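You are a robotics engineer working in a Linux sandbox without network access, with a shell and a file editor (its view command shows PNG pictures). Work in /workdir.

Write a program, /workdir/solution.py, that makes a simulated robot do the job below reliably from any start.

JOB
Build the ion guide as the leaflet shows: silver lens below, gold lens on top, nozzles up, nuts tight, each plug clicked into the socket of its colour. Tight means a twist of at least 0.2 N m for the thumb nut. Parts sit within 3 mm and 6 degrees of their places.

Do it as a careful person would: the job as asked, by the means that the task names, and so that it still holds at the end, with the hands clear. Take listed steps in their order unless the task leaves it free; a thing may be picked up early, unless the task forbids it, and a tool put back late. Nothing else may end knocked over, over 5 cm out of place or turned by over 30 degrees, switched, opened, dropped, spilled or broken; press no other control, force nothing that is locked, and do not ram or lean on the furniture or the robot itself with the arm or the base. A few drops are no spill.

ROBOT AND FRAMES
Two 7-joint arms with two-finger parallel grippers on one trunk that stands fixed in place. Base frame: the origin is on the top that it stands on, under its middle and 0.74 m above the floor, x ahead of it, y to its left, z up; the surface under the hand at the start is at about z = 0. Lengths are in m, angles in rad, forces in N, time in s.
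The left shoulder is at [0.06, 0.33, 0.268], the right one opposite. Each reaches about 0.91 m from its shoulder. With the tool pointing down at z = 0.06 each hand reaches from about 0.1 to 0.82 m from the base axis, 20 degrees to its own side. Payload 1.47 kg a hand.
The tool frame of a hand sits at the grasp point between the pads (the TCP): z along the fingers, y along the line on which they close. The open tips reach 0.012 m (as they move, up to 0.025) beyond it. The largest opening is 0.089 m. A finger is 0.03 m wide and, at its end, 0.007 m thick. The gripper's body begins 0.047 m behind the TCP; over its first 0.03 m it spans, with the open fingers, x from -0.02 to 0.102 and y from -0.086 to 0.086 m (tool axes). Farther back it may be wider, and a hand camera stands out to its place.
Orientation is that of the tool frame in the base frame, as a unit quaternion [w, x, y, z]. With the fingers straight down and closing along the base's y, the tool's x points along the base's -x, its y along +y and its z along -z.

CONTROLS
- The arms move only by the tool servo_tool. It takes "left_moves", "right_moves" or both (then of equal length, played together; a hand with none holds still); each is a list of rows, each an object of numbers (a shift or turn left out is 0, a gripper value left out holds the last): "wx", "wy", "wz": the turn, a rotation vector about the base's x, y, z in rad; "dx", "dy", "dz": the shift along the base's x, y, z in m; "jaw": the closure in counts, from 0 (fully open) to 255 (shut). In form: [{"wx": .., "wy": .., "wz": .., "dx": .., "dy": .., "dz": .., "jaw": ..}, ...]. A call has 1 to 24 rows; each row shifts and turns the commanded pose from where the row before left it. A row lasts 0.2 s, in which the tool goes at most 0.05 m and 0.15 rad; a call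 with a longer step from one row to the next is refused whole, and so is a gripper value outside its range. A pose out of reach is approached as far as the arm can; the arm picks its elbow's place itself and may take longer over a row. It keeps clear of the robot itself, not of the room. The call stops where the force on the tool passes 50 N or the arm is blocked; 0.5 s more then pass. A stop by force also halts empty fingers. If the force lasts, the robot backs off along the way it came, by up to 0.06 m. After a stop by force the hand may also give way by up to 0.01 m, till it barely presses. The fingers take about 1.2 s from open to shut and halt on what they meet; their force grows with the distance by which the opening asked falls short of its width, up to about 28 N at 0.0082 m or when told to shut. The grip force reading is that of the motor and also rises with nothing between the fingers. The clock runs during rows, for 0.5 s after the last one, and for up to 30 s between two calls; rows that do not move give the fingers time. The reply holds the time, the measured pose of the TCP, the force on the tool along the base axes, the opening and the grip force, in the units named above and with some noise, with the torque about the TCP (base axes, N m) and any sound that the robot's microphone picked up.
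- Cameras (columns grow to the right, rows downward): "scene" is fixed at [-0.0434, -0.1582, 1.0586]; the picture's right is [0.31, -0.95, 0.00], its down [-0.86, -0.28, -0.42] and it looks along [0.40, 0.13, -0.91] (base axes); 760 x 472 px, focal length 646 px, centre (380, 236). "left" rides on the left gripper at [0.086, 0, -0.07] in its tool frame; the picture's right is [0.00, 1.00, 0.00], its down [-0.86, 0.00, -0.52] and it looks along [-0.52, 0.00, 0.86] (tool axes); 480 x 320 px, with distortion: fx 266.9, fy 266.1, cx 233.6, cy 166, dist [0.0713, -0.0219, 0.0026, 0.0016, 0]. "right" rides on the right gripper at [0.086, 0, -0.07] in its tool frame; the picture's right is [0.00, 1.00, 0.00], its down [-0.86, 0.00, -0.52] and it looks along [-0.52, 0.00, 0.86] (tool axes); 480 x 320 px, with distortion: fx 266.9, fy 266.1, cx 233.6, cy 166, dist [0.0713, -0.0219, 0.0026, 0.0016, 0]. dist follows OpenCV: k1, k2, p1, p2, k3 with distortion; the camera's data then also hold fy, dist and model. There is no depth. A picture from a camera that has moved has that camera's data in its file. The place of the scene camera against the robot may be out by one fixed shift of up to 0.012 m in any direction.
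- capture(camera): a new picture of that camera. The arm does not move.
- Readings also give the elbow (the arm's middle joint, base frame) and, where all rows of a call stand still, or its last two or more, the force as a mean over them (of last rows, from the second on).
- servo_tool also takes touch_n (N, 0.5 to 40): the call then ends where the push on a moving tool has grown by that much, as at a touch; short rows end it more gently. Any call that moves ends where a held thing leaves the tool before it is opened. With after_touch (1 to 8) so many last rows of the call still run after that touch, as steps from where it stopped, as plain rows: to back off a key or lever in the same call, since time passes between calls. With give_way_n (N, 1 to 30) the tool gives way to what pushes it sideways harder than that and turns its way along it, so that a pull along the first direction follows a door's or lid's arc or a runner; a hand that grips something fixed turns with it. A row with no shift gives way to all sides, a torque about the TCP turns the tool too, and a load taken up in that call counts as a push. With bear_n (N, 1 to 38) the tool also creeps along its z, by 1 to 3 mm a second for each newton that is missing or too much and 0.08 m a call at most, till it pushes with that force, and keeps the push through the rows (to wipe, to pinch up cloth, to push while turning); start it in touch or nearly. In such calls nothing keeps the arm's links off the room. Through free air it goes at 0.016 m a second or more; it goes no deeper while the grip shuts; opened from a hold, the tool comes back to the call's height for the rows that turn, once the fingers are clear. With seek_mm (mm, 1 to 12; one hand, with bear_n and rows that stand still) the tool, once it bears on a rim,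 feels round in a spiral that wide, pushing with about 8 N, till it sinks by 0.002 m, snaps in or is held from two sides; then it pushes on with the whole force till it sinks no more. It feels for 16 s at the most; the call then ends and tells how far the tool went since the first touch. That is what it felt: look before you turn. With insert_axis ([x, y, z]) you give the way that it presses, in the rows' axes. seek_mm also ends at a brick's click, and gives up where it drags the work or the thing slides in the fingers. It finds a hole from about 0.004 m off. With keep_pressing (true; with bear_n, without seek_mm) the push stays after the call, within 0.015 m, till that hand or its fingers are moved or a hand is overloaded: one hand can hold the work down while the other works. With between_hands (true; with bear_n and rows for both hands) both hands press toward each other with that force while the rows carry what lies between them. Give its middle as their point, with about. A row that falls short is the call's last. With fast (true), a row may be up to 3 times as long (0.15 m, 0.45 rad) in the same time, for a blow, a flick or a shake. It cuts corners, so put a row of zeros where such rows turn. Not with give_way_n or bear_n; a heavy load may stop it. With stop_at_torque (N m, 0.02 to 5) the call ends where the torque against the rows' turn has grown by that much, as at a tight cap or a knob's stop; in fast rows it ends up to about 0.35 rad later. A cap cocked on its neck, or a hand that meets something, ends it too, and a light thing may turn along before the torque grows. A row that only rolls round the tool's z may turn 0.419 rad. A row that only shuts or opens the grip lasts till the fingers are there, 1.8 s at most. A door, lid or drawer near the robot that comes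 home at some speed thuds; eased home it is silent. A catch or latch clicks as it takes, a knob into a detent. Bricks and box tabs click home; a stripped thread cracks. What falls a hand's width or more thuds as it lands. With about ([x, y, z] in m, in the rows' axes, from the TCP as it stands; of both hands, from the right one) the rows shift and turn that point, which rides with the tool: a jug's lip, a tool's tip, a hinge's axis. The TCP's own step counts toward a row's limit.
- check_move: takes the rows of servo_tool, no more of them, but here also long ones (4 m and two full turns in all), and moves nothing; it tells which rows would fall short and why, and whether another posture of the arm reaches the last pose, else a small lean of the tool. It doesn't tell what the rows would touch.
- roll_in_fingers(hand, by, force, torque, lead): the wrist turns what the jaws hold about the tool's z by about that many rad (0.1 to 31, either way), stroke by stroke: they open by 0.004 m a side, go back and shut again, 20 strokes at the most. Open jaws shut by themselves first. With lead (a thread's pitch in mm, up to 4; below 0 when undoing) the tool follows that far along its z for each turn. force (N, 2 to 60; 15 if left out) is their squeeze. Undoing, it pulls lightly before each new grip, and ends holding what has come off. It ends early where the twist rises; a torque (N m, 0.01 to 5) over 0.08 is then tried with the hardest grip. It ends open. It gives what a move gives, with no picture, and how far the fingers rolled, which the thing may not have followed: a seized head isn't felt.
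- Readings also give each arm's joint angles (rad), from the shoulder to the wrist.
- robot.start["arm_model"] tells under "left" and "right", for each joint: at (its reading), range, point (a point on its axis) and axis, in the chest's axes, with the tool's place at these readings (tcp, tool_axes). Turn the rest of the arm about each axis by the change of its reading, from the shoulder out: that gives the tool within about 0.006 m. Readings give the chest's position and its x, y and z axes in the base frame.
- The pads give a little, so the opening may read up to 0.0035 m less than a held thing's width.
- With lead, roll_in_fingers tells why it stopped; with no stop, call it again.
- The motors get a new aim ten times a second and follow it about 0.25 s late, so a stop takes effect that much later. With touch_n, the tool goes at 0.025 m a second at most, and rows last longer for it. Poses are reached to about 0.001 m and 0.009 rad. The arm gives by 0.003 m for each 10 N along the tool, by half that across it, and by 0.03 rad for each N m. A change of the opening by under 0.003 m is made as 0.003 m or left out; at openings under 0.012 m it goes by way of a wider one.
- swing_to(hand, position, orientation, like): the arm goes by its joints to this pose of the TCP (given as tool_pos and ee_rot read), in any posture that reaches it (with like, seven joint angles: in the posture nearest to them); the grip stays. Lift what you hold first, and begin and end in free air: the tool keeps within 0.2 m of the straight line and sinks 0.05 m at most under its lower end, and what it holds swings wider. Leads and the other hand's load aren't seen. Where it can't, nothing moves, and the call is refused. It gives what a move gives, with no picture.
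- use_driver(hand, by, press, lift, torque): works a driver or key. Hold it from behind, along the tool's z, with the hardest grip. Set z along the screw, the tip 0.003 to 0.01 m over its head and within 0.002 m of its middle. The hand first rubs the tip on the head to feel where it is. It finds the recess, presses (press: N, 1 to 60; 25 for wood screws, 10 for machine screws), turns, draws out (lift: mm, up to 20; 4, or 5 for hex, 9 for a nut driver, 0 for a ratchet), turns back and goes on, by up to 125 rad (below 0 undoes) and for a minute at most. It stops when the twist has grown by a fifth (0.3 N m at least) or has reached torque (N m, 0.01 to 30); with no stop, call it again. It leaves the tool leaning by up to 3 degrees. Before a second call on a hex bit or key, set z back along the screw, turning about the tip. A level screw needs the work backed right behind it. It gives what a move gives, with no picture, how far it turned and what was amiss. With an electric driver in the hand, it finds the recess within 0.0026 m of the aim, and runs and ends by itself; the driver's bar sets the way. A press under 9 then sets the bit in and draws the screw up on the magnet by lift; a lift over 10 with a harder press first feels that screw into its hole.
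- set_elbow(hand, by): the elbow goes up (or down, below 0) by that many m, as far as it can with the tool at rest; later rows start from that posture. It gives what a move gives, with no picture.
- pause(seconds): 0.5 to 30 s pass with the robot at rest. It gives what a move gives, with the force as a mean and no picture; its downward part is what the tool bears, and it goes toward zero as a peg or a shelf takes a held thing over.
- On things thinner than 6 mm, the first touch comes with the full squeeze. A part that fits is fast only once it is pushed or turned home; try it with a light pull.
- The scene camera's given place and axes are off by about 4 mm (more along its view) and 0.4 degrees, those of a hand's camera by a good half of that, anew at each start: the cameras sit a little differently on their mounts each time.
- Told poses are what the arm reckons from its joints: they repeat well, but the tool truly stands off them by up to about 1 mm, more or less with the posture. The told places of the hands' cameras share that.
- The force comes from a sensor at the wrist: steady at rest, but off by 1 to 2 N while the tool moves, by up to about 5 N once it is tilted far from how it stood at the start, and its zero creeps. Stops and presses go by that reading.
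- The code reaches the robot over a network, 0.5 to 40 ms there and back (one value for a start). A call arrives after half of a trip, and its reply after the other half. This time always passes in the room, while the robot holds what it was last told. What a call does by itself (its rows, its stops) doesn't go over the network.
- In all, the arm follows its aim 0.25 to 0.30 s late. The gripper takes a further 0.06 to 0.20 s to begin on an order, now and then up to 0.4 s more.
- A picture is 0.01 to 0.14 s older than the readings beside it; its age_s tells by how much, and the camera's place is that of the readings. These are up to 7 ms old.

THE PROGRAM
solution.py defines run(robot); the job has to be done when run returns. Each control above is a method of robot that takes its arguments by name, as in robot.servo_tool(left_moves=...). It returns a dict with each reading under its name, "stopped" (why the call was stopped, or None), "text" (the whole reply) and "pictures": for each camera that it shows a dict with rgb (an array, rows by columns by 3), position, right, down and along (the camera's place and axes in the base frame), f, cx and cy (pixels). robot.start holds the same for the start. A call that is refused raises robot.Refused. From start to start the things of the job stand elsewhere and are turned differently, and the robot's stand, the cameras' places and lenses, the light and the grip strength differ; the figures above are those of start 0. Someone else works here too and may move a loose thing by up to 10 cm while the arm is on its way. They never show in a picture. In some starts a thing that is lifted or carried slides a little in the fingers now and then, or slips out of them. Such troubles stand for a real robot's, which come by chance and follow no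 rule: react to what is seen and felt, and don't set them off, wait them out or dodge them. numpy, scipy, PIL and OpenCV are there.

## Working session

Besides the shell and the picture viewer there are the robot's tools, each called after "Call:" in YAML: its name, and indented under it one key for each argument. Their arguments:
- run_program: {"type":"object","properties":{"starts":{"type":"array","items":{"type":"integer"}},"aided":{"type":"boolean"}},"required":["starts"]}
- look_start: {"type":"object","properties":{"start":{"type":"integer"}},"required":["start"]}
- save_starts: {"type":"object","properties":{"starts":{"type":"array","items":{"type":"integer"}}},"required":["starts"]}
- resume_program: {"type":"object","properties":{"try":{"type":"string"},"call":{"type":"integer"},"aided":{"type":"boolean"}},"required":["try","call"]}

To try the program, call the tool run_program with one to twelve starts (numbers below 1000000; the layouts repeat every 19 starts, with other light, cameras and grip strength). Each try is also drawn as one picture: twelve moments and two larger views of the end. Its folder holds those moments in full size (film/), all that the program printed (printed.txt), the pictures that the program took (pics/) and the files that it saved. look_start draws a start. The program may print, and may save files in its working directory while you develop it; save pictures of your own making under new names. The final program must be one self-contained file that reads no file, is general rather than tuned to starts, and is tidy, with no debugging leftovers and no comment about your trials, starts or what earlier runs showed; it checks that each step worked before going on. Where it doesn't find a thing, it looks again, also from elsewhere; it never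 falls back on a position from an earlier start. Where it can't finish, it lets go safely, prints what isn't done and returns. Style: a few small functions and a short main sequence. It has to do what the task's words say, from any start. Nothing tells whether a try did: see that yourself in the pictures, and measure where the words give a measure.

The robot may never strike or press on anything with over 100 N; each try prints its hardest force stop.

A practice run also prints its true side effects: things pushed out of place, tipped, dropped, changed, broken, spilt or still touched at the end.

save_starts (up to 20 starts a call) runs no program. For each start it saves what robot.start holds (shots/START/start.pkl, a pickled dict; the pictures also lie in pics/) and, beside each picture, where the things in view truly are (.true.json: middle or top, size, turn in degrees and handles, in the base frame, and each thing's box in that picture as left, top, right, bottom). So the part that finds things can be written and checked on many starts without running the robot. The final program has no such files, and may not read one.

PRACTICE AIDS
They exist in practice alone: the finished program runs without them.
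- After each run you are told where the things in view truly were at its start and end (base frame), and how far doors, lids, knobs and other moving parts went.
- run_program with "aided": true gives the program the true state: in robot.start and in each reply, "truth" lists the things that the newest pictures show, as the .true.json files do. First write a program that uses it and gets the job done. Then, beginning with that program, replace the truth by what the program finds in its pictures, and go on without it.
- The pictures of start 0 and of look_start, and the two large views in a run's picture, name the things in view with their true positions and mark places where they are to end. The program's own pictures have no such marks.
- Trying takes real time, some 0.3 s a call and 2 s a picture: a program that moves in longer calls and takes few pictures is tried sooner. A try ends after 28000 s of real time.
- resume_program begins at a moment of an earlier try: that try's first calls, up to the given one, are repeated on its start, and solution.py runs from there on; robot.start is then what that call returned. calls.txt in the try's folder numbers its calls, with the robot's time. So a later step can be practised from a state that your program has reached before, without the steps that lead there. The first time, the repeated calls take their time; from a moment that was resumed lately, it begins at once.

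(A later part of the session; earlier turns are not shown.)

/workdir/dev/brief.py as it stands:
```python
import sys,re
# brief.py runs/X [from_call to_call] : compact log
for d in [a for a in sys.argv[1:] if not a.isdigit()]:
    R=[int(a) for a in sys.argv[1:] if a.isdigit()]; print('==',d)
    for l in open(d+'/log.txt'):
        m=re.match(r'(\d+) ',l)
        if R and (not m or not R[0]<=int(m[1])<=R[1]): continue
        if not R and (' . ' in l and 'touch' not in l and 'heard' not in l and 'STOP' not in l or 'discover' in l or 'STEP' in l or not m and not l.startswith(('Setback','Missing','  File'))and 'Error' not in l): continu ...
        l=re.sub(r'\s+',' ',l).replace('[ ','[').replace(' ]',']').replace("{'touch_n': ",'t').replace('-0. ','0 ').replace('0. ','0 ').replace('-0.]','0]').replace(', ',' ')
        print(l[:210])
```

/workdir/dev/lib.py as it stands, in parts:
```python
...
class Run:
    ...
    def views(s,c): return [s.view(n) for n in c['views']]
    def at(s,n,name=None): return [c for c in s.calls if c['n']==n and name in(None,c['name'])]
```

View /workdir/runs/028_start109/film.png

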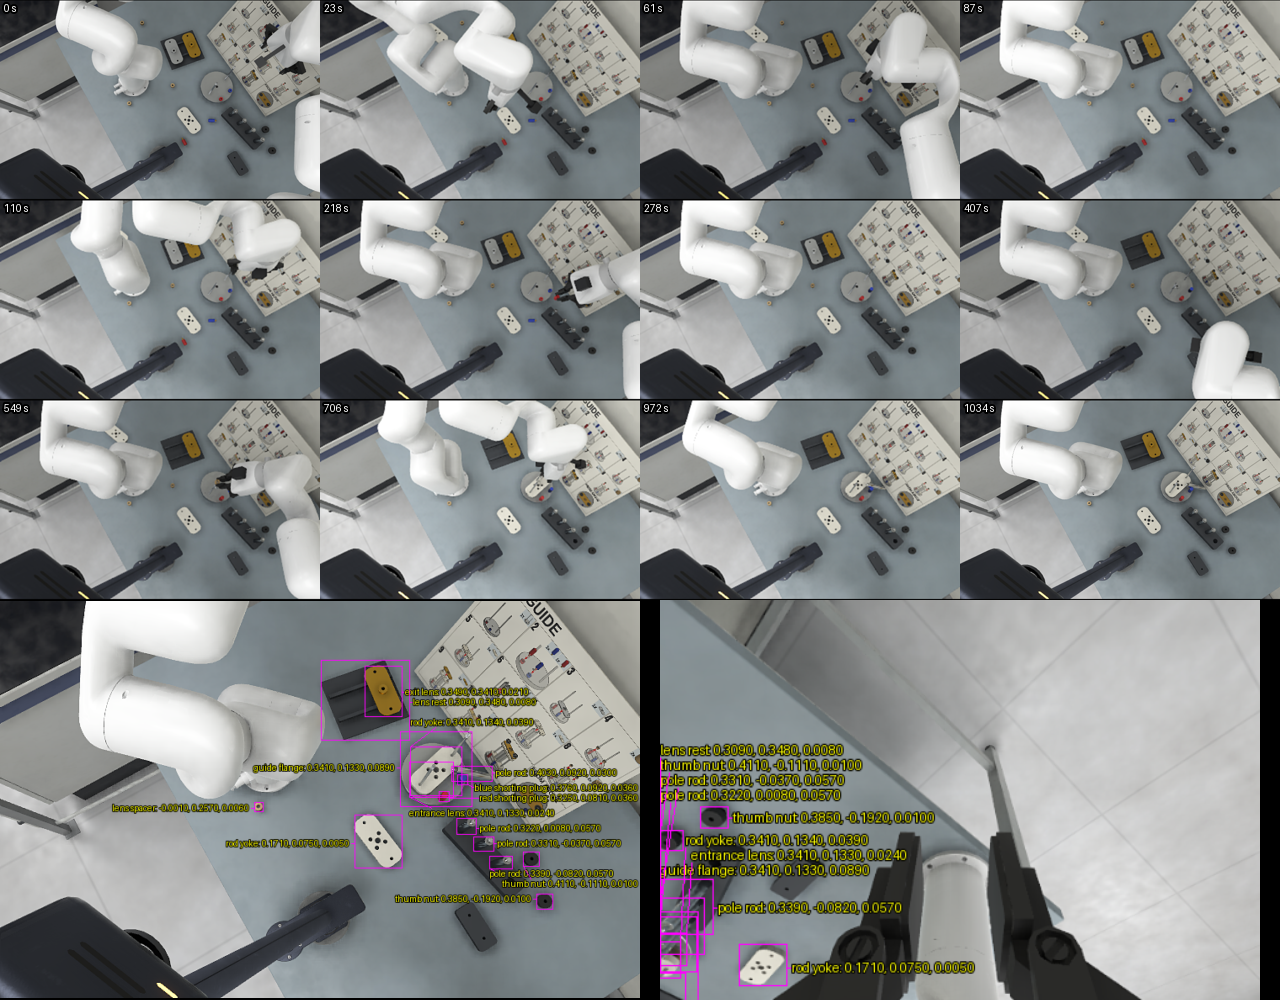

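```bash
cd /workdir; python dev/brief.py runs/028_start109 385 657 | grep -v "^[0-9]* [0-9]* . swing . -> .*w 0.0[0-9]* $" | cut -c1-260; sed -n 420,445p runs/028_start109/log.txt | cut -c1-700
```

```text
== runs/028_start109
385 672 . servo l [0 0 0] 88 -> [340.6 133.6 102.1] F [-0.4 0.8 1.3] Tz 0.0 w 0.0585 
386 673 . servo l [0 0 183.2] -> [340.2 132.8 284.2] F [-0.2 0.8 1.0] Tz -0.01 w 0.0585 
387 674 . servo l [59.6 12.4 -5.] -> [401.1 145.9 280.] F [0.2 0.9 1.4] Tz 0.0 w 0.0585 
389 675 measure flange q 0.89 moved [0.1 0.5 -0.3] [0 0.001 -0.002] err [0.8 1.1 -0.3] tilt 0 yaw 12.0 
389 675 measure yoke q 0.97 moved [0 -0.2 0.9] [0.001 -0.002 0.] err [0.7 1. 0.6] tilt 0 yaw 12.0 
389 675 STEP 6 install rod 
389 675 PICK rod left c2.1 w22 tilt 0.00 at [0.348 -0.127 0.128] J[1. 0.3 0 1.3 0 1.6 0.1] 
391 678 . servo l [0 0 0] 192 -> [347.5 -127.1 383.6] F [-0.2 0.6 1.3] Tz -0.01 w 0.0216 
393 680 . servo l [0 0 -206.3] -> [347.2 -127.1 177.3] F [0.0 0.9 1.4] Tz 0.0 w 0.0216 
395 681 measure rod q 0.70 moved [-0.4 0.6 0.] [0 0 0.] err [0.3 0.1 -0.1] tilt 0 yaw -80.0 
396 682 . servo l [-0.4 0.6 -25.] -> [347.6 -127.3 152.4] F [0.1 0.5 1.1] Tz -0.01 w 0.0216 
397 684 . servo l [0 0 -25.] t7} -> [347.1 -126.6 127.4] F [-0.3 0.7 1.5] Tz 0.0 w 0.0216 
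398 685 . servo l [0 0 0] 255 -> [347.1 -126.6 127.3] F [-0.3 0.5 1.3] Tz 0.0 w 0.0081 
399 687 . servo l [0 0 256.3] -> [346.9 -126.6 383.7] F [-0.4 0.5 0.0] Tz -0.01 w 0.0081 
399 687 MOUNT rod left c0.8 w16 tilt -0.00 at [0.35 0.147 0.159] J[0.6 -0.4 0 2. 0 1.6 0] 
402 690 . servo l [22. 33.4 -61.2] -> [372.2 179.8 323.] F [-0.4 0.6 -0.3] Tz -0.01 w 0.0081 
405 693 . servo l [-44.1 -66.8 0.] -> [329.1 113.4 322.4] F [-0.2 0.6 -0.3] Tz 0.0 w 0.0081 
407 694 held rod q 0.77 moved [0.8 0 -0.6] [-0.002 0.024 0.] err [0.3 0.6 0.7] tilt 1 yaw -64.0 
407 694 measure flange q 0.89 moved [0.3 -0.6 -0.1] [-0.001 -0.003 0.002] err [0.8 0.6 -0.1] tilt 0 yaw 12.0 
408 696 . servo l [22. 33.4 0] -> [350.2 146.5 322.7] F [0.0 0.3 0.0] Tz 0.0 w 0.0081 
409 697 . servo l [-0.2 -0.6 -147.1] -> [349.7 145.6 176.1] F [-0.2 0.9 -0.1] Tz 0.0 w 0.0081 
411 698 held rod q 0.84 moved [0 0 0.] [0 0.004 0.] err [0.5 0.7 0.9] tilt 0 yaw -63.0 
411 698 measure yoke q 0.90 moved [-1.1 0.2 0.4] [0 0 0] err [-0.2 0.8 0.2] tilt 0 yaw 12.0 
412 699 . servo l [-0.9 0 -3.6] -> [348.4 145.2 171.9] F [-0.3 0.7 -0.2] Tz 0.0 w 0.0081 
413 701 . servo l [0 0 -10.] t6} -> [349.9 145.3 168.2] F [0.1 0.8 1.7] Tz 0.0 w 0.0081 STOP touch {'stopped in row 6 (left hand)': "the force on the tool changed by as much as was asked; the commanded pose now
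414 702 . servo l [0 0 5.] -> [348.4 146. 172.7] F [-0.2 1.0 -0.5] Tz 0.0 w 0.0081 
415 702 . servo l [-0.8 0.5 -1.1] -> [348.5 145.9 172.2] F [-0.1 1.0 -0.5] Tz -0.01 w 0.0081 
416 704 . servo l [0 0 -10.] t6} -> [348.8 146. 168.3] F [0.0 0.5 1.7] Tz 0.0 w 0.0081 STOP touch {'stopped in row 6 (left hand)': "the force on the tool changed by as much as was asked; the commanded pose now 
417 705 . servo l [0 0 5.] -> [347.3 146.4 172.5] F [-0.2 0.9 0.0] Tz 0.0 w 0.0081 
418 706 . servo l [1.7 -1.1 -1.2] -> [349.7 145.4 171.9] F [-0.2 0.7 0.2] Tz 0.0 w 0.0081 
419 707 . servo l [0 0 -10.] t6} -> [350.3 145. 168.2] F [0.2 0.5 0.7] Tz 0.0 w 0.0081 STOP touch {'stopped in row 6 (left hand)': "the force on the tool changed by as much as was asked; the commanded pose now 
420 708 . servo l [0 0 5.] -> [350.1 145. 172.6] F [0.2 0.6 -0.2] Tz -0.01 w 0.0081 
421 709 . servo l [-1.3 -0.2 -1.1] -> [348.8 144.7 171.4] F [-0.1 0.8 -0.6] Tz 0.0 w 0.0081 
422 710 . servo l [0 0 -10.] t6} -> [349.1 144.9 167.9] F [0.5 0.5 1.8] Tz 0.0 w 0.0081 STOP touch {'stopped in row 6 (left hand)': "the force on the tool changed by as much as was asked; the commanded pose now
423 711 . servo l [0 0 5.] -> [348. 144.4 172.4] F [0.0 0.5 -0.2] Tz -0.01 w 0.0081 
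424 712 . servo l [1. 1.5 -0.8] -> [349. 146. 171.7] F [0.0 0.4 -0.1] Tz -0.01 w 0.0081 
425 714 . servo l [0 0 -10.] t6} -> [350 145.6 167.7] F [0.0 0.8 1.3] Tz 0.0 w 0.0081 STOP touch {'stopped in row 6 (left hand)': "the force on the tool changed by as much as was asked; the commanded pose now l
426 714 . servo l [0 0 5.] -> [348.7 146.3 172.3] F [0.0 0.8 0.2] Tz 0.0 w 0.0081 
427 715 . servo l [-1.8 -1. -0.6] -> [348.3 145.5 171.6] F [0.3 0.9 0.0] Tz 0.0 w 0.0081 
428 717 . servo l [0 0 -10.] t6} -> [348.1 144.8 167.5] F [0.7 0.3 2.0] Tz 0.0 w 0.0081 STOP touch {'stopped in row 6 (left hand)': "the force on the tool changed by as much as was asked; the commanded pose now
429 718 . servo l [0 0 5.] -> [347.2 145.4 172.1] F [0.0 1.0 0.0] Tz 0.0 w 0.0081 
430 718 . servo l [1. 1.5 -0.4] -> [348.6 147.2 171.8] F [0.5 0.9 0.3] Tz 0.0 w 0.0081 
431 720 . servo l [0 0 -10.] t6} -> [349.2 146.6 166.9] F [0.2 1.0 1.6] Tz 0.0 w 0.0081 STOP touch {'stopped in row 6 (left hand)': "the force on the tool changed by as much as was asked; the commanded pose now
432 721 . servo l [0 0 5.] -> [348.3 147. 171.8] F [0.0 0.7 0.2] Tz -0.01 w 0.0081 
433 722 . servo l [0.7 -2.6 0.2] -> [349. 144.2 171.5] F [0.5 1.1 -0.1] Tz 0.0 w 0.0081 
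434 724 . servo l [0 0 -10.] t6} -> [349.9 143.8 167.] F [0.8 0.5 2.2] Tz 0.01 w 0.0081 STOP touch {'stopped in row 6 (left hand)': "the force on the tool changed by as much as was asked; the commanded pose now
435 724 . servo l [0 0 5.] -> [349.2 144.6 171.3] F [0.2 0.7 0.1] Tz 0.0 w 0.0081 
437 726 held rod q 0.55 moved [0.9 -0.2 -0.1] [0.001 0.012 0] err [5.1 -2.8 -0.1] tilt 6 yaw -64.0 
437 726 measure yoke q 0.86 moved [0.2 -0.3 0.1] [0 0 0] err [0 0.5 0.3] tilt 0 yaw 12.0 
438 726 . servo l [0.9 1.4 0.1] -> [350 145. 172.3] F [0.0 0.9 -0.2] Tz 0.0 w 0.0081 
439 728 . servo l [0 0 -10.] t6} -> [350.7 145.2 166.2] F [0.2 0.8 1.6] Tz -0.01 w 0.0081 STOP touch {'stopped in row 6 (left hand)': "the force on the tool changed by as much as was asked; the commanded pose n
440 729 . servo l [0 0 5.] -> [350.3 145.3 170.7] F [-0.3 0.7 -0.1] Tz 0.0 w 0.0081 
441 730 . servo l [-3. 0.9 0.9] -> [347.1 145.9 172.4] F [0.2 0.7 0.1] Tz 0.01 w 0.0081 
442 732 . servo l [0 0 -10.] t6} -> [348. 145.9 165.6] F [0.3 0.8 1.8] Tz 0.0 w 0.0081 STOP touch {'stopped in row 6 (left hand)': "the force on the tool changed by as much as was asked; the commanded pose now 
443 732 . servo l [0 0 5.] -> [347. 146.4 170.6] F [-0.5 1.0 -0.1] Tz 0.0 w 0.0081 
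444 733 . servo l [3.3 -2.2 1.5] -> [350.7 144.5 172.1] F [-0.1 1.1 0.1] Tz 0.0 w 0.0081 
445 735 . servo l [0 0 -10.] t6} -> [350.9 143.9 166.2] F [0.2 0.8 1.0] Tz 0.0 w 0.0081 STOP touch {'stopped in row 6 (left hand)': "the force on the tool changed by as much as was asked; the commanded pose now
446 736 . servo l [0 0 5.] -> [350.4 143.9 170.6] F [0.0 0.7 -0.1] Tz 0.0 w 0.0081 
447 737 . servo l [-3.8 1.4 0.9] -> [346.2 145.2 171.1] F [0.0 1.1 -0.3] Tz 0.0 w 0.0081 
448 738 . servo l [0 0 -10.] t6} -> [346.8 145.4 165.2] F [0.2 1.1 1.9] Tz 0.0 w 0.0081 STOP touch {'stopped in row 6 (left hand)': "the force on the tool changed by as much as was asked; the commanded pose now
449 739 . servo l [0 0 5.] -> [346.6 145.3 169.6] F [0.1 1.0 0.3] Tz 0.0 w 0.0081 
450 740 . servo l [1. 1.5 1.9] -> [347.7 147.2 171.8] F [0.3 0.9 -0.1] Tz 0.0 w 0.0081 
451 742 . servo l [0 0 -10.] t6} -> [348.2 147. 165.4] F [0.3 0.7 1.3] Tz 0.0 w 0.0081 STOP touch {'stopped in row 6 (left hand)': "the force on the tool changed by as much as was asked; the commanded pose now 
452 743 . servo l [0 0 5.] -> [347.8 147.1 170.] F [-0.1 0.9 0.2] Tz -0.01 w 0.0081 
453 744 . servo l [2.4 -3.7 1.7] -> [350.1 143.3 171.8] F [0.1 0.9 -0.1] Tz 0.0 w 0.0081 
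454 746 . servo l [0 0 -10.] t6} -> [350.8 142.6 165.4] F [0.2 1.2 2.0] Tz 0.0 w 0.0081 STOP touch {'stopped in row 6 (left hand)': "the force on the tool changed by as much as was asked; the commanded pose now
455 746 . servo l [0 0 5.] -> [350.1 143.1 170.4] F [-0.4 1.0 0.1] Tz -0.01 w 0.0081 
456 747 . servo l [1. 1.5 1.7] -> [351.4 144.9 172.] F [-0.2 0.9 -0.1] Tz -0.01 w 0.0081 
457 749 . servo l [0 0 -10.] t6} -> [351.4 145. 165.4] F [0.1 1.1 1.7] Tz 0.0 w 0.0081 STOP touch {'stopped in row 6 (left hand)': "the force on the tool changed by as much as was asked; the commanded pose now 
458 750 . servo l [0 0 5.] -> [351.2 145.1 169.7] F [0.0 1.1 0.3] Tz 0.0 w 0.0081 
459 750 . servo l [-4.7 2. 1.7] -> [346.3 146.7 171.3] F [-0.2 1.5 -0.2] Tz 0.0 w 0.0081 
460 752 . servo l [0 0 -10.] t6} -> [346.8 146.5 165.3] F [0.0 1.0 1.2] Tz 0.0 w 0.0081 STOP touch {'stopped in row 6 (left hand)': "the force on the tool changed by as much as was asked; the commanded pose now
461 753 . servo l [0 0 5.] -> [346.7 146.7 169.8] F [0.1 0.7 -0.3] Tz 0.0 w 0.0081 
463 754 held rod q 0.41 moved [-0.2 0.1 0.5] [-0.001 -0.006 0.] err [6.9 -4.6 -0.4] tilt 11 yaw -66.0 
463 754 measure yoke q 0.89 moved [0.1 -0.2 0.] [0 0 -0.001] err [0.2 0.3 0.4] tilt 0 yaw 12.0 
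464 755 . servo l [5.2 -3.4 2.3] -> [351.6 143.6 172.4] F [0.3 0.9 0.1] Tz 0.0 w 0.0081 
465 757 . servo l [0 0 -10.] t6} -> [352. 143.8 165.8] F [0.6 0.9 2.3] Tz 0.0 w 0.0081 STOP touch {'stopped in row 6 (left hand)': "the force on the tool changed by as much as was asked; the commanded pose now 
466 758 . servo l [0 0 5.] -> [351.3 144. 170.] F [-0.2 1.2 0.4] Tz 0.0 w 0.0081 
467 759 . servo l [-3.5 0.1 1.8] -> [348.3 143.5 171.6] F [0.1 1.1 -0.4] Tz -0.01 w 0.0081 
468 761 . servo l [0 0 -10.] t6} -> [348.9 142.8 165.3] F [0.0 1.2 1.7] Tz 0.0 w 0.0081 STOP touch {'stopped in row 6 (left hand)': "the force on the tool changed by as much as was asked; the commanded pose now
469 761 . servo l [0 0 5.] -> [347.7 143.6 170.] F [0.0 1.3 -0.2] Tz -0.01 w 0.0081 
470 762 . servo l [2. 3. 2.3] -> [350.4 146.3 172.3] F [0.4 0.8 -0.3] Tz -0.01 w 0.0081 
471 764 . servo l [0 0 -10.] t6} -> [350.7 146.4 165.] F [-0.3 1.0 4.4] Tz 0.0 w 0.0081 
472 765 . servo l [0 0 5.] -> [350.6 146.6 167.5] F [0.4 1.4 0.0] Tz 0.01 w 0.0081 
473 765 . servo l [-2.8 -2.5 5.] -> [347.1 143.7 172.3] F [0.3 1.2 0.2] Tz -0.01 w 0.0081 
474 767 . servo l [0 0 -10.] t6} -> [347.6 143.6 165.5] F [0.8 0.9 1.9] Tz 0.0 w 0.0081 STOP touch {'stopped in row 6 (left hand)': "the force on the tool changed by as much as was asked; the commanded pose now
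475 768 . servo l [0 0 5.] -> [347.3 143.8 169.8] F [0.2 1.1 -0.1] Tz 0.0 w 0.0081 
476 769 . servo l [2. 3. 2.1] -> [348.9 146.7 172.6] F [-0.2 0.9 -0.3] Tz -0.01 w 0.0081 
477 771 . servo l [0 0 -10.] t6} -> [350.1 146.5 164.8] F [-0.4 1.5 4.7] Tz 0.0 w 0.0081 
478 771 . servo l [0 0 5.] -> [349.4 146.6 166.7] F [-0.1 0.8 0.7] Tz 0.0 w 0.0081 
479 772 . servo l [-0.3 -4.1 5.] -> [349.1 142.8 171.8] F [-0.1 1.0 0.0] Tz 0.0 w 0.0081 
480 774 . servo l [0 0 -10.] t6} -> [349.7 142.9 165.3] F [0.3 0.7 1.8] Tz -0.01 w 0.0081 STOP touch {'stopped in row 6 (left hand)': "the force on the tool changed by as much as was asked; the commanded pose n
481 775 . servo l [0 0 5.] -> [348.7 142.7 169.7] F [0.3 0.9 -0.4] Tz 0.0 w 0.0081 
482 776 . servo l [2. 3. 2.3] -> [350.7 146. 172.4] F [0.3 0.8 0.0] Tz 0.0 w 0.0081 
483 778 . servo l [0 0 -10.] t6} -> [351.8 145.2 164.8] F [0.2 1.4 4.7] Tz 0.0 w 0.0081 
484 778 . servo l [0 0 5.] -> [350.6 145.7 166.8] F [0.0 0.4 0.3] Tz 0.0 w 0.0081 
485 779 . servo l [-4.8 -0.1 5.] -> [345.8 146. 172.4] F [0.0 1.2 -0.1] Tz 0.0 w 0.0081 
486 781 . servo l [0 0 -10.] t6} -> [347.1 145.6 164.9] F [-0.1 0.9 4.8] Tz -0.01 w 0.0081 
487 782 . servo l [0 0 5.] -> [345.9 145.9 166.5] F [-0.4 0.7 0.1] Tz 0.0 w 0.0081 
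489 782 held rod q 0.36 moved [0.9 0.1 0.4] [-0.001 0.008 0.] err [8.7 -5.7 -0.2] tilt 11 yaw -67.0 
489 782 measure yoke q 0.87 moved [-0.2 -0.3 0.1] [0 0 0.003] err [-0.1 -0.1 0.4] tilt 0 yaw 12.0 
490 783 . servo l [0.7 1.3 5.1] -> [346.4 147.1 172.] F [0.2 1.0 0.0] Tz -0.01 w 0.0081 
491 785 . servo l [0 0 -10.] t6} -> [346.4 147.4 161.1] F [0.2 1.2 0.0] Tz -0.01 w 0.0081 
492 786 . servo l [0 0 -5.] t10} -> [346.7 147.4 157.4] F [-0.1 1.8 1.9] Tz -0.01 w 0.0081 
493 787 . servo l [0 0 0] 209 -> [347.1 147.1 157.2] F [0.2 0.8 1.7] Tz 0.0 w 0.0165 
494 789 . servo l [0 0 226.3] -> [346.2 146.9 382.4] F [0.1 0.8 1.5] Tz -0.01 w 0.0165 
495 790 . servo l [52.6 -35.5 -104.] -> [398.9 112.1 278.6] F [0.2 1.0 1.9] Tz -0.01 w 0.016 
497 791 measure flange q 0.86 moved [0 0.5 -0.3] [0.001 0 -0.004] err [1. 0.9 -0.3] tilt 0 yaw 12.0 
497 791 measure rod q 0.09 moved [-0.1 -0.1 -1.4] [-0.001 0.001 0.] err [-53.7 53.7 57.9] tilt 120 yaw -120.0 
497 791 RECOVER Missing('the rod is not where it should be') 
546 838 LOCATE rod 10.1s [0.379 0.354 0.011] axis [-0.18 -0.98 0.07] err [-24.5 262.5 -19.2] tilt 120 yaw -120.0 
546 838 RECOVER Missing('the rod is not where it should be') 
596 903 LOCATE rod 10.0s [0.658 0.506 0.008] axis [0 -1. 0] err [255.1 413.8 -22.] tilt 120 yaw -120.0 
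596 903 SHOVE rod [0 0.08] 
596 903 PICK rod left c6.7 w14 tilt 0.30 at [0.665 0.432 0.03] J[-0.8 0.3 0.8 1.4 -0.2 1.2 -0.1] 
598 925 . swing l -> [576.2 485.3 370.2] F [-6.9 -0.4 2.2] Tz -0.13 w 0.016 stopped (left hand): the force on the tool passed its limit at 50 N (the readings are from {'stops so far': '1 the hardest at 50 N' 's
599 926 . swing l -> [271.3 541.7 330.] F [-0.1 0.6 0.9] Tz -0.01 w 0.016 {'stops so far': '1 the hardest at 50 N'} 
600 928 . swing l -> [590.3 481.5 368.6] F [-2.4 0.3 1.3] Tz 0.04 w 0.016 stopped (left hand): the force on the tool passed its limit at 107 N (the readings are fro {'stops so far': '2 the hardest at 107 N' 'st
600 928 RECOVER Blocked('the left arm found no way') 
600 928 SHOVE rod [0 0.08] 
600 928 PICK rod left c6.9 w14 tilt -0.60 at [0.656 0.432 0.031] J[-0.3 0 0.1 1.8 0.2 0.7 2.8] 
601 939 . swing l -> [644.1 434.7 373.] F [-38.0 -0.7 -5.9] Tz -0.15 w 0.012 {'stops so far': '2 the hardest at 107 N'} 
602 943 . swing l -> [272.1 541.9 330.1] F [0.2 0.9 1.4] Tz -0.01 w 0.016 {'stops so far': '2 the hardest at 107 N'} 
603 947 . swing l -> [643.9 439.7 381.3] F [-39.7 4.4 1.7] Tz -0.04 w 0.0168 {'stops so far': '2 the hardest at 107 N'} 
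603 947 RECOVER Blocked('the left arm found no way') 
603 947 SHOVE rod [0 0.08] 
603 947 PICK rod left c8.7 w14 tilt 0.60 at [0.656 0.432 0.031] J[-1. 0 0.8 1.8 0.2 0.7 -0.3] 
604 956 . swing l -> [648. 449.7 387.] F [-1.6 0.2 1.9] Tz 0.03 w 0.0165 stopped (left hand): the force on the tool passed its limit at 50 N (the readings are from {'stops so far': '3 the hardest at 107 N' 'sto
605 958 . swing l -> [271.2 542.1 329.7] F [0.1 0.7 1.3] Tz 0.0 w 0.016 {'stops so far': '3 the hardest at 107 N'} 
606 960 . swing l -> [611.3 463.8 366.5] F [0.9 0.2 2.1] Tz -0.01 w 0.016 stopped (left hand): the force on the tool passed its limit at 50 N (the readings are from {'stops so far': '4 the hardest at 107 N' 'st
606 960 RECOVER Blocked('the left arm found no way') 
606 960 RECOVER Missing('the rod is not where it should be') 
607 968 . swing l -> [59.9 569.4 329.9] F [0.2 1.0 1.6] Tz 0.0 w 0.016 {'stops so far': '4 the hardest at 107 N'} 
610 971 . swing l -> [360.4 563.4 330.3] F [1.1 0.4 1.9] Tz 0.03 w 0.016 {'stops so far': '4 the hardest at 107 N'} 
613 974 . swing l -> [488.2 293.3 330.1] F [1.1 0.1 1.8] Tz 0.04 w 0.016 {'stops so far': '4 the hardest at 107 N'} 
616 977 . swing l -> [429.6 41.1 329.8] F [0.7 0.2 1.9] Tz -0.02 w 0.016 {'stops so far': '4 the hardest at 107 N'} 
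619 980 . swing l -> [289.7 169.4 329.9] F [0.4 1.0 1.5] Tz -0.02 w 0.016 {'stops so far': '4 the hardest at 107 N'} 
622 982 . swing l -> [142.5 125.9 329.6] F [-0.1 0.7 1.3] Tz -0.01 w 0.016 {'stops so far': '4 the hardest at 107 N'} 
625 985 . swing l -> [215.3 108.8 330.5] F [0.2 1.0 1.6] Tz -0.03 w 0.016 {'stops so far': '4 the hardest at 107 N'} 
628 989 . swing l -> [313.9 423. 330.] F [0.3 0.8 1.8] Tz 0.0 w 0.016 {'stops so far': '4 the hardest at 107 N'} 
631 991 . swing l -> [271.9 542.8 330.5] F [0.0 0.7 1.7] Tz -0.02 w 0.016 {'stops so far': '4 the hardest at 107 N'} 
632 993 . swing r -> [59.7 -569.8 329.9] F [-0.3 0.0 -0.3] Tz 0.01 w 0.0249 {'stops so far': '4 the hardest at 107 N'} 
635 996 . swing r -> [361. -563.1 330.] F [-0.1 0.1 -0.7] Tz 0.01 w 0.0249 {'stops so far': '4 the hardest at 107 N'} 
638 999 . swing r -> [487.9 -294.2 329.8] F [0.0 0.4 -0.3] Tz -0.02 w 0.0249 {'stops so far': '4 the hardest at 107 N'} 
641 1002 . swing r -> [429.6 -41.1 329.7] F [0.1 0.6 0.4] Tz -0.03 w 0.0249 {'stops so far': '4 the hardest at 107 N'} 
644 1005 . swing r -> [289.4 -169.4 329.7] F [0.0 0.3 0.0] Tz 0.0 w 0.0249 {'stops so far': '4 the hardest at 107 N'} 
647 1007 . swing r -> [142.1 -126.2 329.7] F [-0.2 0.4 -0.3] Tz 0.01 w 0.0249 {'stops so far': '4 the hardest at 107 N'} 
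650 1010 . swing r -> [215.2 -108.7 330.2] F [-0.1 0.2 -0.5] Tz 0.0 w 0.0249 {'stops so far': '4 the hardest at 107 N'} 
653 1013 . swing r -> [313.9 -422.7 329.7] F [-0.3 0.1 -0.6] Tz 0.01 w 0.0249 {'stops so far': '4 the hardest at 107 N'} 
655 1014 LOCATE rod 9.0s [0.373 0.321 0.011] axis [-0.17 -0.98 -0.06] err [-30.4 229.1 -19.4] tilt 120 yaw -120.0 
655 1014 RECOVER Blocked('no rod can be reached') 
656 1032 . swing l -> [272.3 542.1 330.1] F [0.0 0.9 1.3] Tz -0.01 w 0.016 {'stops so far': '4 the hardest at 107 N'} 
657 1034 . swing r -> [271.9 -542.1 329.8] F [-0.2 0.4 -0.2] Tz 0.01 w 0.0249 {'stops so far': '4 the hardest at 107 N'} 
657 1034 END 
588 896    . swing r    -> [ 142.8 -125.9  330.4] F [0.1, 0.2, 0.1] Tz 0.0 w 0.0249  
591 899    . swing r    -> [ 215.3 -108.3  329.7] F [-0.2, 0.7, 0.0] Tz -0.01 w 0.0249  
594 902    . swing r    -> [ 313.6 -422.5  330.3] F [-0.2, 0.1, -0.2] Tz 0.0 w 0.0249  
596 903  LOCATE rod 10.0s [0.658 0.506 0.008] axis [-0. -1. -0.] err [255.1 413.8 -22. ] tilt 120 yaw -120.0
596 903 SHOVE rod [0.   0.08]
596 903 PICK rod left c6.7 w14 tilt 0.30 at [0.665 0.432 0.03 ] J[-0.8  0.3  0.8  1.4 -0.2  1.2 -0.1]
597 923    . swing r    -> [ 272.2 -542.9  330. ] F [-0.1, 0.3, -0.1] Tz 0.0 w 0.0249  
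598 925    . swing l    -> [576.2 485.3 370.2] F [-6.9, -0.4, 2.2] Tz -0.13 w 0.016 stopped (left hand): the force on the tool passed its limit at 50 N (the readings are from {'stops so far': '1, the hardest at 50 N', 'stopped (left hand)': 'the force on the tool passed its limit at 50 N (the readings are from after the stop); the commanded pose is now the measured one'}
599 926    . swing l    -> [271.3 541.7 330. ] F [-0.1, 0.6, 0.9] Tz -0.01 w 0.016  {'stops so far': '1, the hardest at 50 N'}
600 928    . swing l    -> [590.3 481.5 368.6] F [-2.4, 0.3, 1.3] Tz 0.04 w 0.016 stopped (left hand): the force on the tool passed its limit at 107 N (the readings are fro {'stops so far': '2, the hardest at 107 N', 'stopped (left hand)': 'the force on the tool passed its limit at 107 N (the readings are from after the stop); the commanded pose is now the measured one'}
600 928 RECOVER Blocked('the left arm found no way')
600 928 SHOVE rod [0.   0.08]
600 928 PICK rod left c6.9 w14 tilt -0.60 at [0.656 0.432 0.031] J[-0.3  0.   0.1  1.8  0.2  0.7  2.8]
601 939    . swing l    -> [644.1 434.7 373. ] F [-38.0, -0.7, -5.9] Tz -0.15 w 0.012  {'stops so far': '2, the hardest at 107 N'}
602 943    . swing l    -> [272.1 541.9 330.1] F [0.2, 0.9, 1.4] Tz -0.01 w 0.016  {'stops so far': '2, the hardest at 107 N'}
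603 947    . swing l    -> [643.9 439.7 381.3] F [-39.7, 4.4, 1.7] Tz -0.04 w 0.0168  {'stops so far': '2, the hardest at 107 N'}
603 947 RECOVER Blocked('the left arm found no way')
603 947 SHOVE rod [0.   0.08]
603 947 PICK rod left c8.7 w14 tilt 0.60 at [0.656 0.432 0.031] J[-1.   0.   0.8  1.8  0.2  0.7 -0.3]
604 956    . swing l    -> [648.  449.7 387. ] F [-1.6, 0.2, 1.9] Tz 0.03 w 0.0165 stopped (left hand): the force on the tool passed its limit at 50 N (the readings are from {'stops so far': '3, the hardest at 107 N', 'stopped (left hand)': 'the force on the tool passed its limit at 50 N (the readings are from after the stop); the commanded pose is now the measured one'}
605 958    . swing l    -> [271.2 542.1 329.7] F [0.1, 0.7, 1.3] Tz 0.0 w 0.016  {'stops so far': '3, the hardest at 107 N'}
606 960    . swing l    -> [611.3 463.8 366.5] F [0.9, 0.2, 2.1] Tz -0.01 w 0.016 stopped (left hand): the force on the tool passed its limit at 50 N (the readings are from {'stops so far': '4, the hardest at 107 N', 'stopped (left hand)': 'the force on the tool passed its limit at 50 N (the readings are from after the stop); the commanded pose is now the measured one'}
606 960 RECOVER Blocked('the left arm found no way')
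606 960 RECOVER Missing('the rod is not where it should be')
607 968    . swing l    -> [ 59.9 569.4 329.9] F [0.2, 1.0, 1.6] Tz 0.0 w 0.016  {'stops so far': '4, the hardest at 107 N'}
610 971    . swing l    -> [360.4 563.4 330.3] F [1.1, 0.4, 1.9] Tz 0.03 w 0.016  {'stops so far': '4, the hardest at 107 N'}
```

```bash
cd /workdir; python dev/evalentry.py rod runs/028* 2>&1 | cut -c1-200; ls runs/028_start109 | head -30; sed -n 405,420p runs/028_start109/calls.txt | cut -c1-300; cat dev/dbg.py
```

```text
05 314 tilt  -0.00 h[-0.7 -0.   1.6] m[ 0.2 -0.4  0.5] h[-0.4 -0.1  1. ] m[-0.  -0.5  0.5] n 1 in at [0. 0.]
05 344 tilt  0.00  h[0.4 0.1 0.2] m[-0.1 -0.1 -0.4] h[0.4 0.1 0.5] m[0.4 0.6 0.2] n 1 in at [0. 0.]
05 374 tilt  -0.00 h[-0.5 -0.1  0.4] m[-0.5 -0.5  0.2] h[ 0.  -0.6  0.9] m[-0.4 -0.1  1. ] n 1 in at [0. 0.]
05 404 tilt  -0.00 h[ 0.1 -0.4 -0.3] m[-0.6 -0.3  0. ] h[0.3 0.1 0.5] m[-0.4  0.3  0.7] n 1 in at [0. 0.]
07 317 tilt  -0.00 h[ 0.5 -0.4  0.7] m[-0.3 -0.1 -0.2] h[0.1 0.1 0.3] m[ 0.4 -0.1  0.2] n 1 in at [0. 0.]
07 347 tilt  -0.00 h[0.7 0.4 0.3] m[-0.1 -0.5 -0.2] h[ 0.5 -0.1  0.5] m[ 0.1 -0.   0.6] n 1 in at [0. 0.]
07 377 tilt  -0.00 h[0.1 0.4 0.2] m[ 0.2 -0.3  0.1] h[ 0.6  0.4 -0.1] m[0.2 0.1 0.8] n 1 in at [0. 0.]
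07 407 tilt  0.00  h[-0.  -0.4  0.3] m[-0.3 -0.4 -0.3] h[0.5 0.3 0.4] m[0.2 0.2 0.7] n 1 in at [0. 0.]
08 385 tilt  0.00  h[ 0.8 -0.1  0.1] m[ 1.3 -0.7 -0.4] h[ 0.5 -0.6  0.2] m[ 1.6 -1.2 -0.2] n 1 in at [0. 0.]
08 415 tilt  -0.00 h[ 0.8 -0.8  0.7] m[ 0.9 -0.6 -0.6] h[-0.  -0.7  0.2] m[ 0.9 -1.  -0.1] n 1 in at [0. 0.]
08 445 tilt  0.00  h[-0.3 -1.   0.5] m[ 0.5 -1.1 -0.7] h[-0.1 -0.8  0.2] m[ 0.3 -1.4  0.2] n 1 in at [0. 0.]
08 475 tilt  -0.00 h[ 0.6 -0.9 -0.1] m[ 0.5 -0.8 -0.8] h[-0.5 -0.9  0.5] m[ 0.5 -1.4  0.4] n 1 in at [0. 0.]
09 399 tilt  -0.00 h[ 0.1 -0.7  0.7] m[-0.3 -0.9 -0.1] h[-0.  -0.9  0.9] m[ 0.6 -0.6  0.2] n 25 in at [4.1 0.2]
10 330 tilt  -0.00 h[ 0.3 -0.  -0.5] m[-0.9 -0.  -0.1] h[ 0.3  0.4 -0.4] m[-0.3  0.3  0.1] n 1 in at [0. 0.]
10 360 tilt  0.00  h[-0.   0.2  0.5] m[-0.  -0.4 -0.2] h[-1.  -0.3  0.6] m[-0.4 -0.5  0.2] n 1 in at [0. 0.]
10 390 tilt  -0.00 h[ 0.2 -0.4  0.6] m[ 0.5  0.1 -0.1] h[ 0.8 -0.4  0.6] m[ 0.9 -0.   0.3] n 1 in at [0. 0.]
10 420 tilt  0.00  h[ 0.3 -0.2 -0.2] m[-0.2 -0.5 -0.3] h[0.4 0.3 0.3] m[0.2 0.9 0. ] n 1 in at [0. 0.]
95 328 tilt  0.00  h[-0.2  0.2  0.1] m[-0.3 -0.2  0.6] h[ 0.7  0.7 -0.4] m[0.3 0.6 0.5] n 1 in at [0. 0.]
95 358 tilt  -0.00 h[ 0.2  0.1 -0.1] m[-0.2  0.1 -0.1] h[-1.2 -0.   0.8] m[ 0.1  0.4 -0.1] n 1 in at [0. 0.]
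95 388 tilt  0.00  h[-0.4 -0.5  1.3] m[-0.5 -0.   0.3] h[-0.7  0.1  0. ] m[-0.5 -0.3  0.3] n 1 in at [0. 0.]
95 418 tilt  -0.00 h[ 0.8  0.4 -0.2] m[-0.3 -0.2  0.1] h[ 1.3 -0.  -1.3] m[-0.1  0.   0.3] n 1 in at [0. 0.]
96 345 tilt  0.00  h[ 0.3 -0.  -0.1] m[-0.9 -0.9  0.3] h[-0.1  0.3  0.2] m[0.7 0.2 0.5] n 1 in at [0. 0.]
96 375 tilt  -0.00 h[-0.   0.4  0.9] m[ 0.1 -0.4  0.2] h[-0.5 -0.6  0.9] m[-0.1 -0.   0.7] n 1 in at [0. 0.]
96 405 tilt  0.00  h[ 0.2 -0.3 -0.1] m[0.1 0.1 0.1] h[-0.  -0.7 -0.2] m[-0.2  0.1  0.8] n 1 in at [0. 0.]
96 435 tilt  0.00  h[ 0.  -0.5  0. ] m[-0.4 -0.6  0.1] h[ 0.2 -0.4 -0.4] m[0.3 0.  0.9] n 1 in at [0. 0.]
97 330 tilt  0.00  h[ 0.9  0.4 -0.3] m[-0.1  0.8  0.1] h[ 0.9  0.8 -0.1] m[0.6 0.2 0.1] n 1 in at [0. 0.]
97 360 tilt  0.00  h[ 0.2 -0.5  1.1] m[ 0.4 -1.  -0.5] h[-0.6  0.3  0.6] m[ 0.  -0.1  0. ] n 1 in at [0. 0.]
97 390 tilt  -0.00 h[0.5 0.5 0.3] m[ 0.3  1.1 -0.1] h[-0.3  0.1  0.2] m[ 0.  -0.3  0.6] n 1 in at [0. 0.]
97 421 tilt  0.00  h[0.2 0.6 0.3] m[ 0.4  0.6 -0.7] h[0.6 0.5 0.1] m[0.2 1.3 0.2] n 1 in at [0. 0.]
98 303 tilt  0.00  h[-0.1 -0.5  0.8] m[ 0.5 -0.7  0.5] h[-0.1  0.2  1.3] m[ 0.4 -0.   0.7] n 1 in at [0. 0.]
98 333 tilt  0.00  h[0.7 0.1 0.4] m[-0.6  0.2 -0.2] h[0.  0.2 0.3] m[0.3 0.1 0.6] n 1 in at [0. 0.]
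98 363 tilt  -0.00 h[0.2 0.5 1.3] m[-0.5 -0.2  0. ] h[ 0.2 -0.2  1.1] m[-0.1  0.1  1. ] n 1 in at [0. 0.]
98 393 tilt  -0.00 h[ 0.1 -0.1  0. ] m[-0.5 -0.4  0.6] h[ 0.1 -0.2  0.4] m[ 0.1 -0.1  1.4] n 1 in at [0. 0.]
99 331 tilt  0.00  h[0.3 0.7 0.5] m[0.3 0.  0. ] h[0.1 0.1 0.6] m[ 0.1 -0.3  0.2] n 1 in at [0. 0.]
99 361 tilt  -0.00 h[ 0.9  0.3 -0.5] m[-0.5 -1.1 -0.4] h[ 0.3 -0.2  0.3] m[0.  0.3 0.2] n 1 in at [0. 0.]
99 391 tilt  -0.00 h[0.3 0.2 0.5] m[ 0.  -0.1 -0.3] h[-0.6  0.5  0.3] m[-0.4 -0.4  0.3] n 1 in at [0. 0.]
99 421 tilt  0.00  h[0.5 0.1 0.2] m[0.2 0.2 0. ] h[0.1 0.4 0.4] m[-0.2 -0.2  0.7] n 1 in at [0. 0.]
calls.txt
film
film.png
log.txt
pics
printed.txt
rec.pkl
solution.py
state_00_0002.pkl
state_00_0105.pkl
state_01_0152.pkl
state_02_0182.pkl
state_03_0213.pkl
state_04_0328.pkl
state_05_0358.pkl
state_06_0389.pkl
405 694.2 s pause
406 694.2 s capture
407 696.0 s servo_tool
408 697.3 s servo_tool
409 698.3 s pause
410 698.3 s capture
411 699.2 s servo_tool
412 700.9 s servo_tool
413 701.7 s servo_tool
414 702.4 s servo_tool
415 704.1 s servo_tool
416 704.9 s servo_tool
417 705.6 s servo_tool
418 707.4 s servo_tool
419 708.1 s servo_tool
420 708.8 s servo_tool
__name__='x'
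exec(open('/workdir/dev/evalplan.py').read())
_h=open('/workdir/dev/hooks.py').read()
exec(_h[_h.index('def unflatten'):_h.index('def begin')])
def state(run,step):
    f=sorted(glob.glob('/workdir/runs/%s/state_%02d_*.pkl'%(run,step)))[-1]
    return unflatten(pickle.load(open(f,'rb')),None)
def plot(b,extra=(),name='/tmp/map.png',S=900):
    im=np.full((int(.8*S),int(1.3*S),3),255,np.uint8)
    def px(p): return np.round(np.c_[(0.65-p[:,1])*S,(0.7-p[:,0])*S]).astype(int)
    for sh,po,c in [(ROBOT_BERTH,UPRIGHT,(200,200,200))]+[(s,p,(0,0,0)) for s,p in b.bodies()]+[(s,p,(255,0,0)) for s,p in extra]:
        for u in px(apply(po,sh.skin)): cv2.circle(im,tuple(u),0,c,-1)
    for t in b.things:
        if not t.lost and t.kind!='rod': cv2.putText(im,t.kind[:6],tuple(px(t.pose[None,:3,3])[0]+[8,0]),0,.4,(0,0,255))
    cv2.imwrite(name,im[...,::-1])
def desc(w): return w and '%s c%.1f w%.0f tilt %.2f seat-tilt %.2f fits %s at %s J%s' % (w.arm.side, w.cost, w.opening * 1000, tilt_of(w.tool), tilt_of(w.grip.pose), w.grip.fits_seat, np.round(w.tool[:3, 3], 3), np.round(w.joints, 1))
```

```bash
cd /workdir; cat dev/evalplan.py | head -80; cat dev/evalrod.py; ls dev; grep -n "class Run" -A28 dev/*.py | head -70
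```

```text
exec(open('/workdir/dev/lib.py').read())
class R: pass
def blank_bench(i):
    r=R(); r.start=pickle.load(open(f'/workdir/shots/{i}/start.pkl','rb')); return Bench(r)
def truth_bench(i):
    b=blank_bench(i)
    for t in survey(i)[1]:
        k=NAMES[t['name']]; p=tpose(t)
        if k=='leaflet': p=shift(t['centre'][0]-.0965,t['centre'][1],0)@pitch(-LEAFLET_SLOPE)
        if k=='rod' or any(x.kind==k and length(x.pose[:3,3]-p[:3,3])<.01 for x in b.things): continue
        [x for x in b.all(k) if x.lost][0].put(p)
    return b
def tl(r): return np.arctan2(r.tool[2,0],-r.tool[2,2])
def plan_step(b,kind,seat):
    txt=kind[:3]+':'; b.plans={}
    for _ in range(4):
        P=[p for p in b.all(kind) if not p.lost]
        if not P: return txt+'NOT IN TRUTH'
        p=P[0]; w=taking_for_seat(b,p,seat)
        if w:
            l=way_to_seat(b,w.arm,p,w.grip,seat)
            p.put(seat,b.flange); p.mounted=True
            return txt+'%s%.1f c%.1f+%.1f g%.1f s%d'%(w.arm.side[0],tl(w),w.cost,l.cost,w.grip.cost,1000*(l.tool-l.pose@l.grip.pose)[2,3]+.5)
        w=taking_for_detour(b,p,seat)
        if not w: break
        l=cheapest(ways_aside(b,w.arm,p,w.grip,seat)) or cheapest(ways_aside(b,w.arm,p,w.grip,None))
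        txt+='via(%s%.1f c%.1f g%.1f to %s z%.1f)'%(w.arm.side[0],tl(w),w.cost,w.grip.cost,np.round(l.pose[:2,3],2),l.pose[2,2]); p.put(l.pose)
    txt+='FAIL at %s'%np.round(p.pose[:2,3],3); p.put(seat,b.flange); p.mounted=True
    return txt
if __name__=='__main__':
  for i in map(int,sys.argv[1:]):
    b=truth_bench(i); t0=time.time()
    out=[plan_step(b,kind,b.flange.pose@(shift(z=.034) if a=='yoke' else UPRIGHT)@s) for kind,a,s in STEPS]
    print(i,'%.0fs'%(time.time()-t0),' | '.join(out),flush=True)
exec(open('/workdir/dev/dbg.py').read())
import os
KIND=sys.argv[1]
def cases():
  for d in sorted(glob.glob('/workdir/runs/02[6-9]_start*')):
    if not os.path.exists(d+'/rec.pkl'): continue
    R=Run(d); k=9
    for c in R.calls:
        if c['name']!='held' or KIND not in c['kind']: continue
        if len(c['views'])==2: k=0
        k+=1
        if k>2: continue
        V=R.views(c); T=[t for t in V[-1].truth if NAMES.get(t['name'])==c['kind']]
        if not T: continue
        sh=SHAPES[c['kind']]; m=apply(V[-1].tool@c['as_taken'],sh.middle); t=min(T,key=lambda t:length(m-t['centre']))
        if length(m-t['centre'])>0.012: continue
        bodies=[(SHAPES[kk],p) for kk,p,_,_,_ in c['things'] if p is not None and p[2,3]>-1]
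        V=[v.behind(bodies) for v in V]
        for v in V: v.rgb=v.tones=None
        yield dict(run=d[-2:],n=c['n'],k=k,kind=c['kind'],V=V,taken=c['as_taken'],true=apply(inverse(V[-1].tool),t['centre']),tilt=t['tilt'])
C=list(cases()); pickle.dump([{k:v for k,v in c.items() if k!='V'} for c in C],open('/tmp/c.pkl','wb'))
def fit(c,doubt,reaches=(10,5,2.5,1.5)):
    kind=c['kind']; pads=shift(*apply(c['taken'],[0,0,HOLDS[kind].height])); rest=inverse(pads)@c['taken']
    v,share=align(SHAPES[kind],c['V'],lambda w,view: inverse(view.mount)@pads@twist(w)@rest,doubt,reaches)
    return pads@twist(v)@rest,share,v
allplan.sh
base0.py
brief.py
build.py
cam.py
dbg.py
ev.py
evalentry.py
evalheld.py
evalplan.py
evalrod.py
evalsurvey.py
hooks.py
kin.py
lib.py
m1.png
m2.png
m3.png
mont.py
moved.py
resume.py
sub.py
t1.py
t2.py
x_check.py
x_guard.py
x_near.py
x_seek.py
dev/lib.py:41:class Run:
dev/lib.py-42-    def __init__(s,d):
dev/lib.py-43-        s.d=d if d.startswith('/') else '/workdir/runs/'+d; s.R=pickle.load(open(s.d+'/rec.pkl','rb')); s.F=[f for f in sorted(glob.glob(s.d+'/pics/*.png'),key=lambda f:int(f.split('/')[-1].split('_')[0])) if '/000_' not in f]
dev/lib.py-44-        s.calls=s.R['calls']
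dev/lib.py-45-    def view(s,n):
dev/lib.py-46-        r=s.R['views'][n]; v=View(load(s.F[n-1]),r['tool'],r['mount'],[(ROBOT_FEET,UPRIGHT),(fingers(round(1000*r['opening'])),r['tool'])]); v.truth=r['truth']; v.side=r['side']
dev/lib.py-47-        if r['tint'] is not None: v.balance(r['tint'])
dev/lib.py-48-        return v
dev/lib.py-49-    def views(s,c): return [s.view(n) for n in c['views']]
dev/lib.py-50-    def at(s,n,name=None): return [c for c in s.calls if c['n']==n and name in(None,c['name'])]
```

```bash
cd /workdir; cat dev/lib.py; cat > /tmp/t.py <<'E'
exec(open('/workdir/dev/dbg.py').read())
R=Run('028_start109'); ims=[]
for n in (411,437,463,489):
    c=R.at(n,'held')[0]; v=R.views(c)[-1]; im=v.rgb.astype(np.uint8)
    ims.append(cv2.resize(im[70:250,170:310],None,fx=3,fy=3,interpolation=cv2.INTER_CUBIC))
cv2.imwrite('/tmp/a.png',np.hstack(ims)[...,::-1])
E
python /tmp/t.py
```

```text
import sys,glob,json,pickle,time
sys.path.insert(0,'/workdir/dev')
from build import build
exec(compile(build(out='/tmp/sol_lib.py'),'/tmp/sol_lib.py','exec'))
from cam import load
from mont import mont
np.set_printoptions(precision=4,suppress=True,linewidth=170)
def draw(view,bodies,scale=3,crop=None,col=(255,0,255),self_only=False):
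    im=cv2.resize(view.rgb.astype(np.uint8),None,fx=scale,fy=scale,interpolation=cv2.INTER_CUBIC)
    allp=[]
    for sh,po in bodies:
        _,px,_=view.outline(sh,po); allp.append(px)
        for u in px: cv2.circle(im,tuple(np.round((u+.5)*scale-.5).astype(int)),1 if scale>2 else 0,col,-1)
    if crop:
        px=np.vstack(allp); c=((px.min(0)+px.max(0))/2*scale).astype(int) if len(px) else np.array([240,160])*scale
        im=cv2.getRectSubPix(im,crop,tuple(map(float,c)))
    return im
def tpose(t,z=None):
    p=shift(t['centre'][0],t['centre'][1],t['foot_top_z'][0] if z is None else z)@spin(np.radians(t['yaw']))
    if 'plug' in t['name'] and 'stand' not in t['name']:
        p=shift(*t['centre'])@spin(np.radians(t['yaw']))@pitch(-np.pi/2)@shift(0,0,-0.0165)
    return p
NAMES={'guide flange':'flange','entrance lens':'silver lens','exit lens':'gold lens','rod yoke':'yoke','lens spacer':'spacer','pole rod':'rod','thumb nut':'nut','red shorting plug':'red plug','blue shorting plug':'blue plug','plug stand':'stand','rod stand':'rack','ion guide leaflet':'leaflet','lens rest':'tray'}
def survey(i):
    return pickle.load(open(glob.glob('/workdir/runs/01[12]_start%d/survey.pkl'%(19+i))[0],'rb'))
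MOUNT = shift(0.0857, 0, -0.0705) @ pitch(-0.5432) @ spin(np.pi / 2)
FLAT=[.005,.005,.002,.01,.01,.1]

def hview(pic,opening=.089,corr=np.eye(4)):
    tool=camera_pose(pic)@inverse(MOUNT); return View(pic,tool,MOUNT@corr,[(fingers(round(opening*1000)),tool)])

def sviews(i):
    pics,truth=survey(i); V=[]
    for h in('left','right'):
        W=[hview(p[3]) for p in pics if p[0]==h]
        for v in W: v.blockers.append((ROBOT_FEET,np.eye(4))); v.hand=h
        t=table_tint(W)
        for v in W: v.balance(t)
        V+=W
    return V,truth
class Run:
    def __init__(s,d):
        s.d=d if d.startswith('/') else '/workdir/runs/'+d; s.R=pickle.load(open(s.d+'/rec.pkl','rb')); s.F=[f for f in sorted(glob.glob(s.d+'/pics/*.png'),key=lambda f:int(f.split('/')[-1].split('_')[0])) if '/000_' not in f]
        s.calls=s.R['calls']
    def view(s,n):
        r=s.R['views'][n]; v=View(load(s.F[n-1]),r['tool'],r['mount'],[(ROBOT_FEET,UPRIGHT),(fingers(round(1000*r['opening'])),r['tool'])]); v.truth=r['truth']; v.side=r['side']
        if r['tint'] is not None: v.balance(r['tint'])
        return v
    def views(s,c): return [s.view(n) for n in c['views']]
    def at(s,n,name=None): return [c for c in s.calls if c['n']==n and name in(None,c['name'])]
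```

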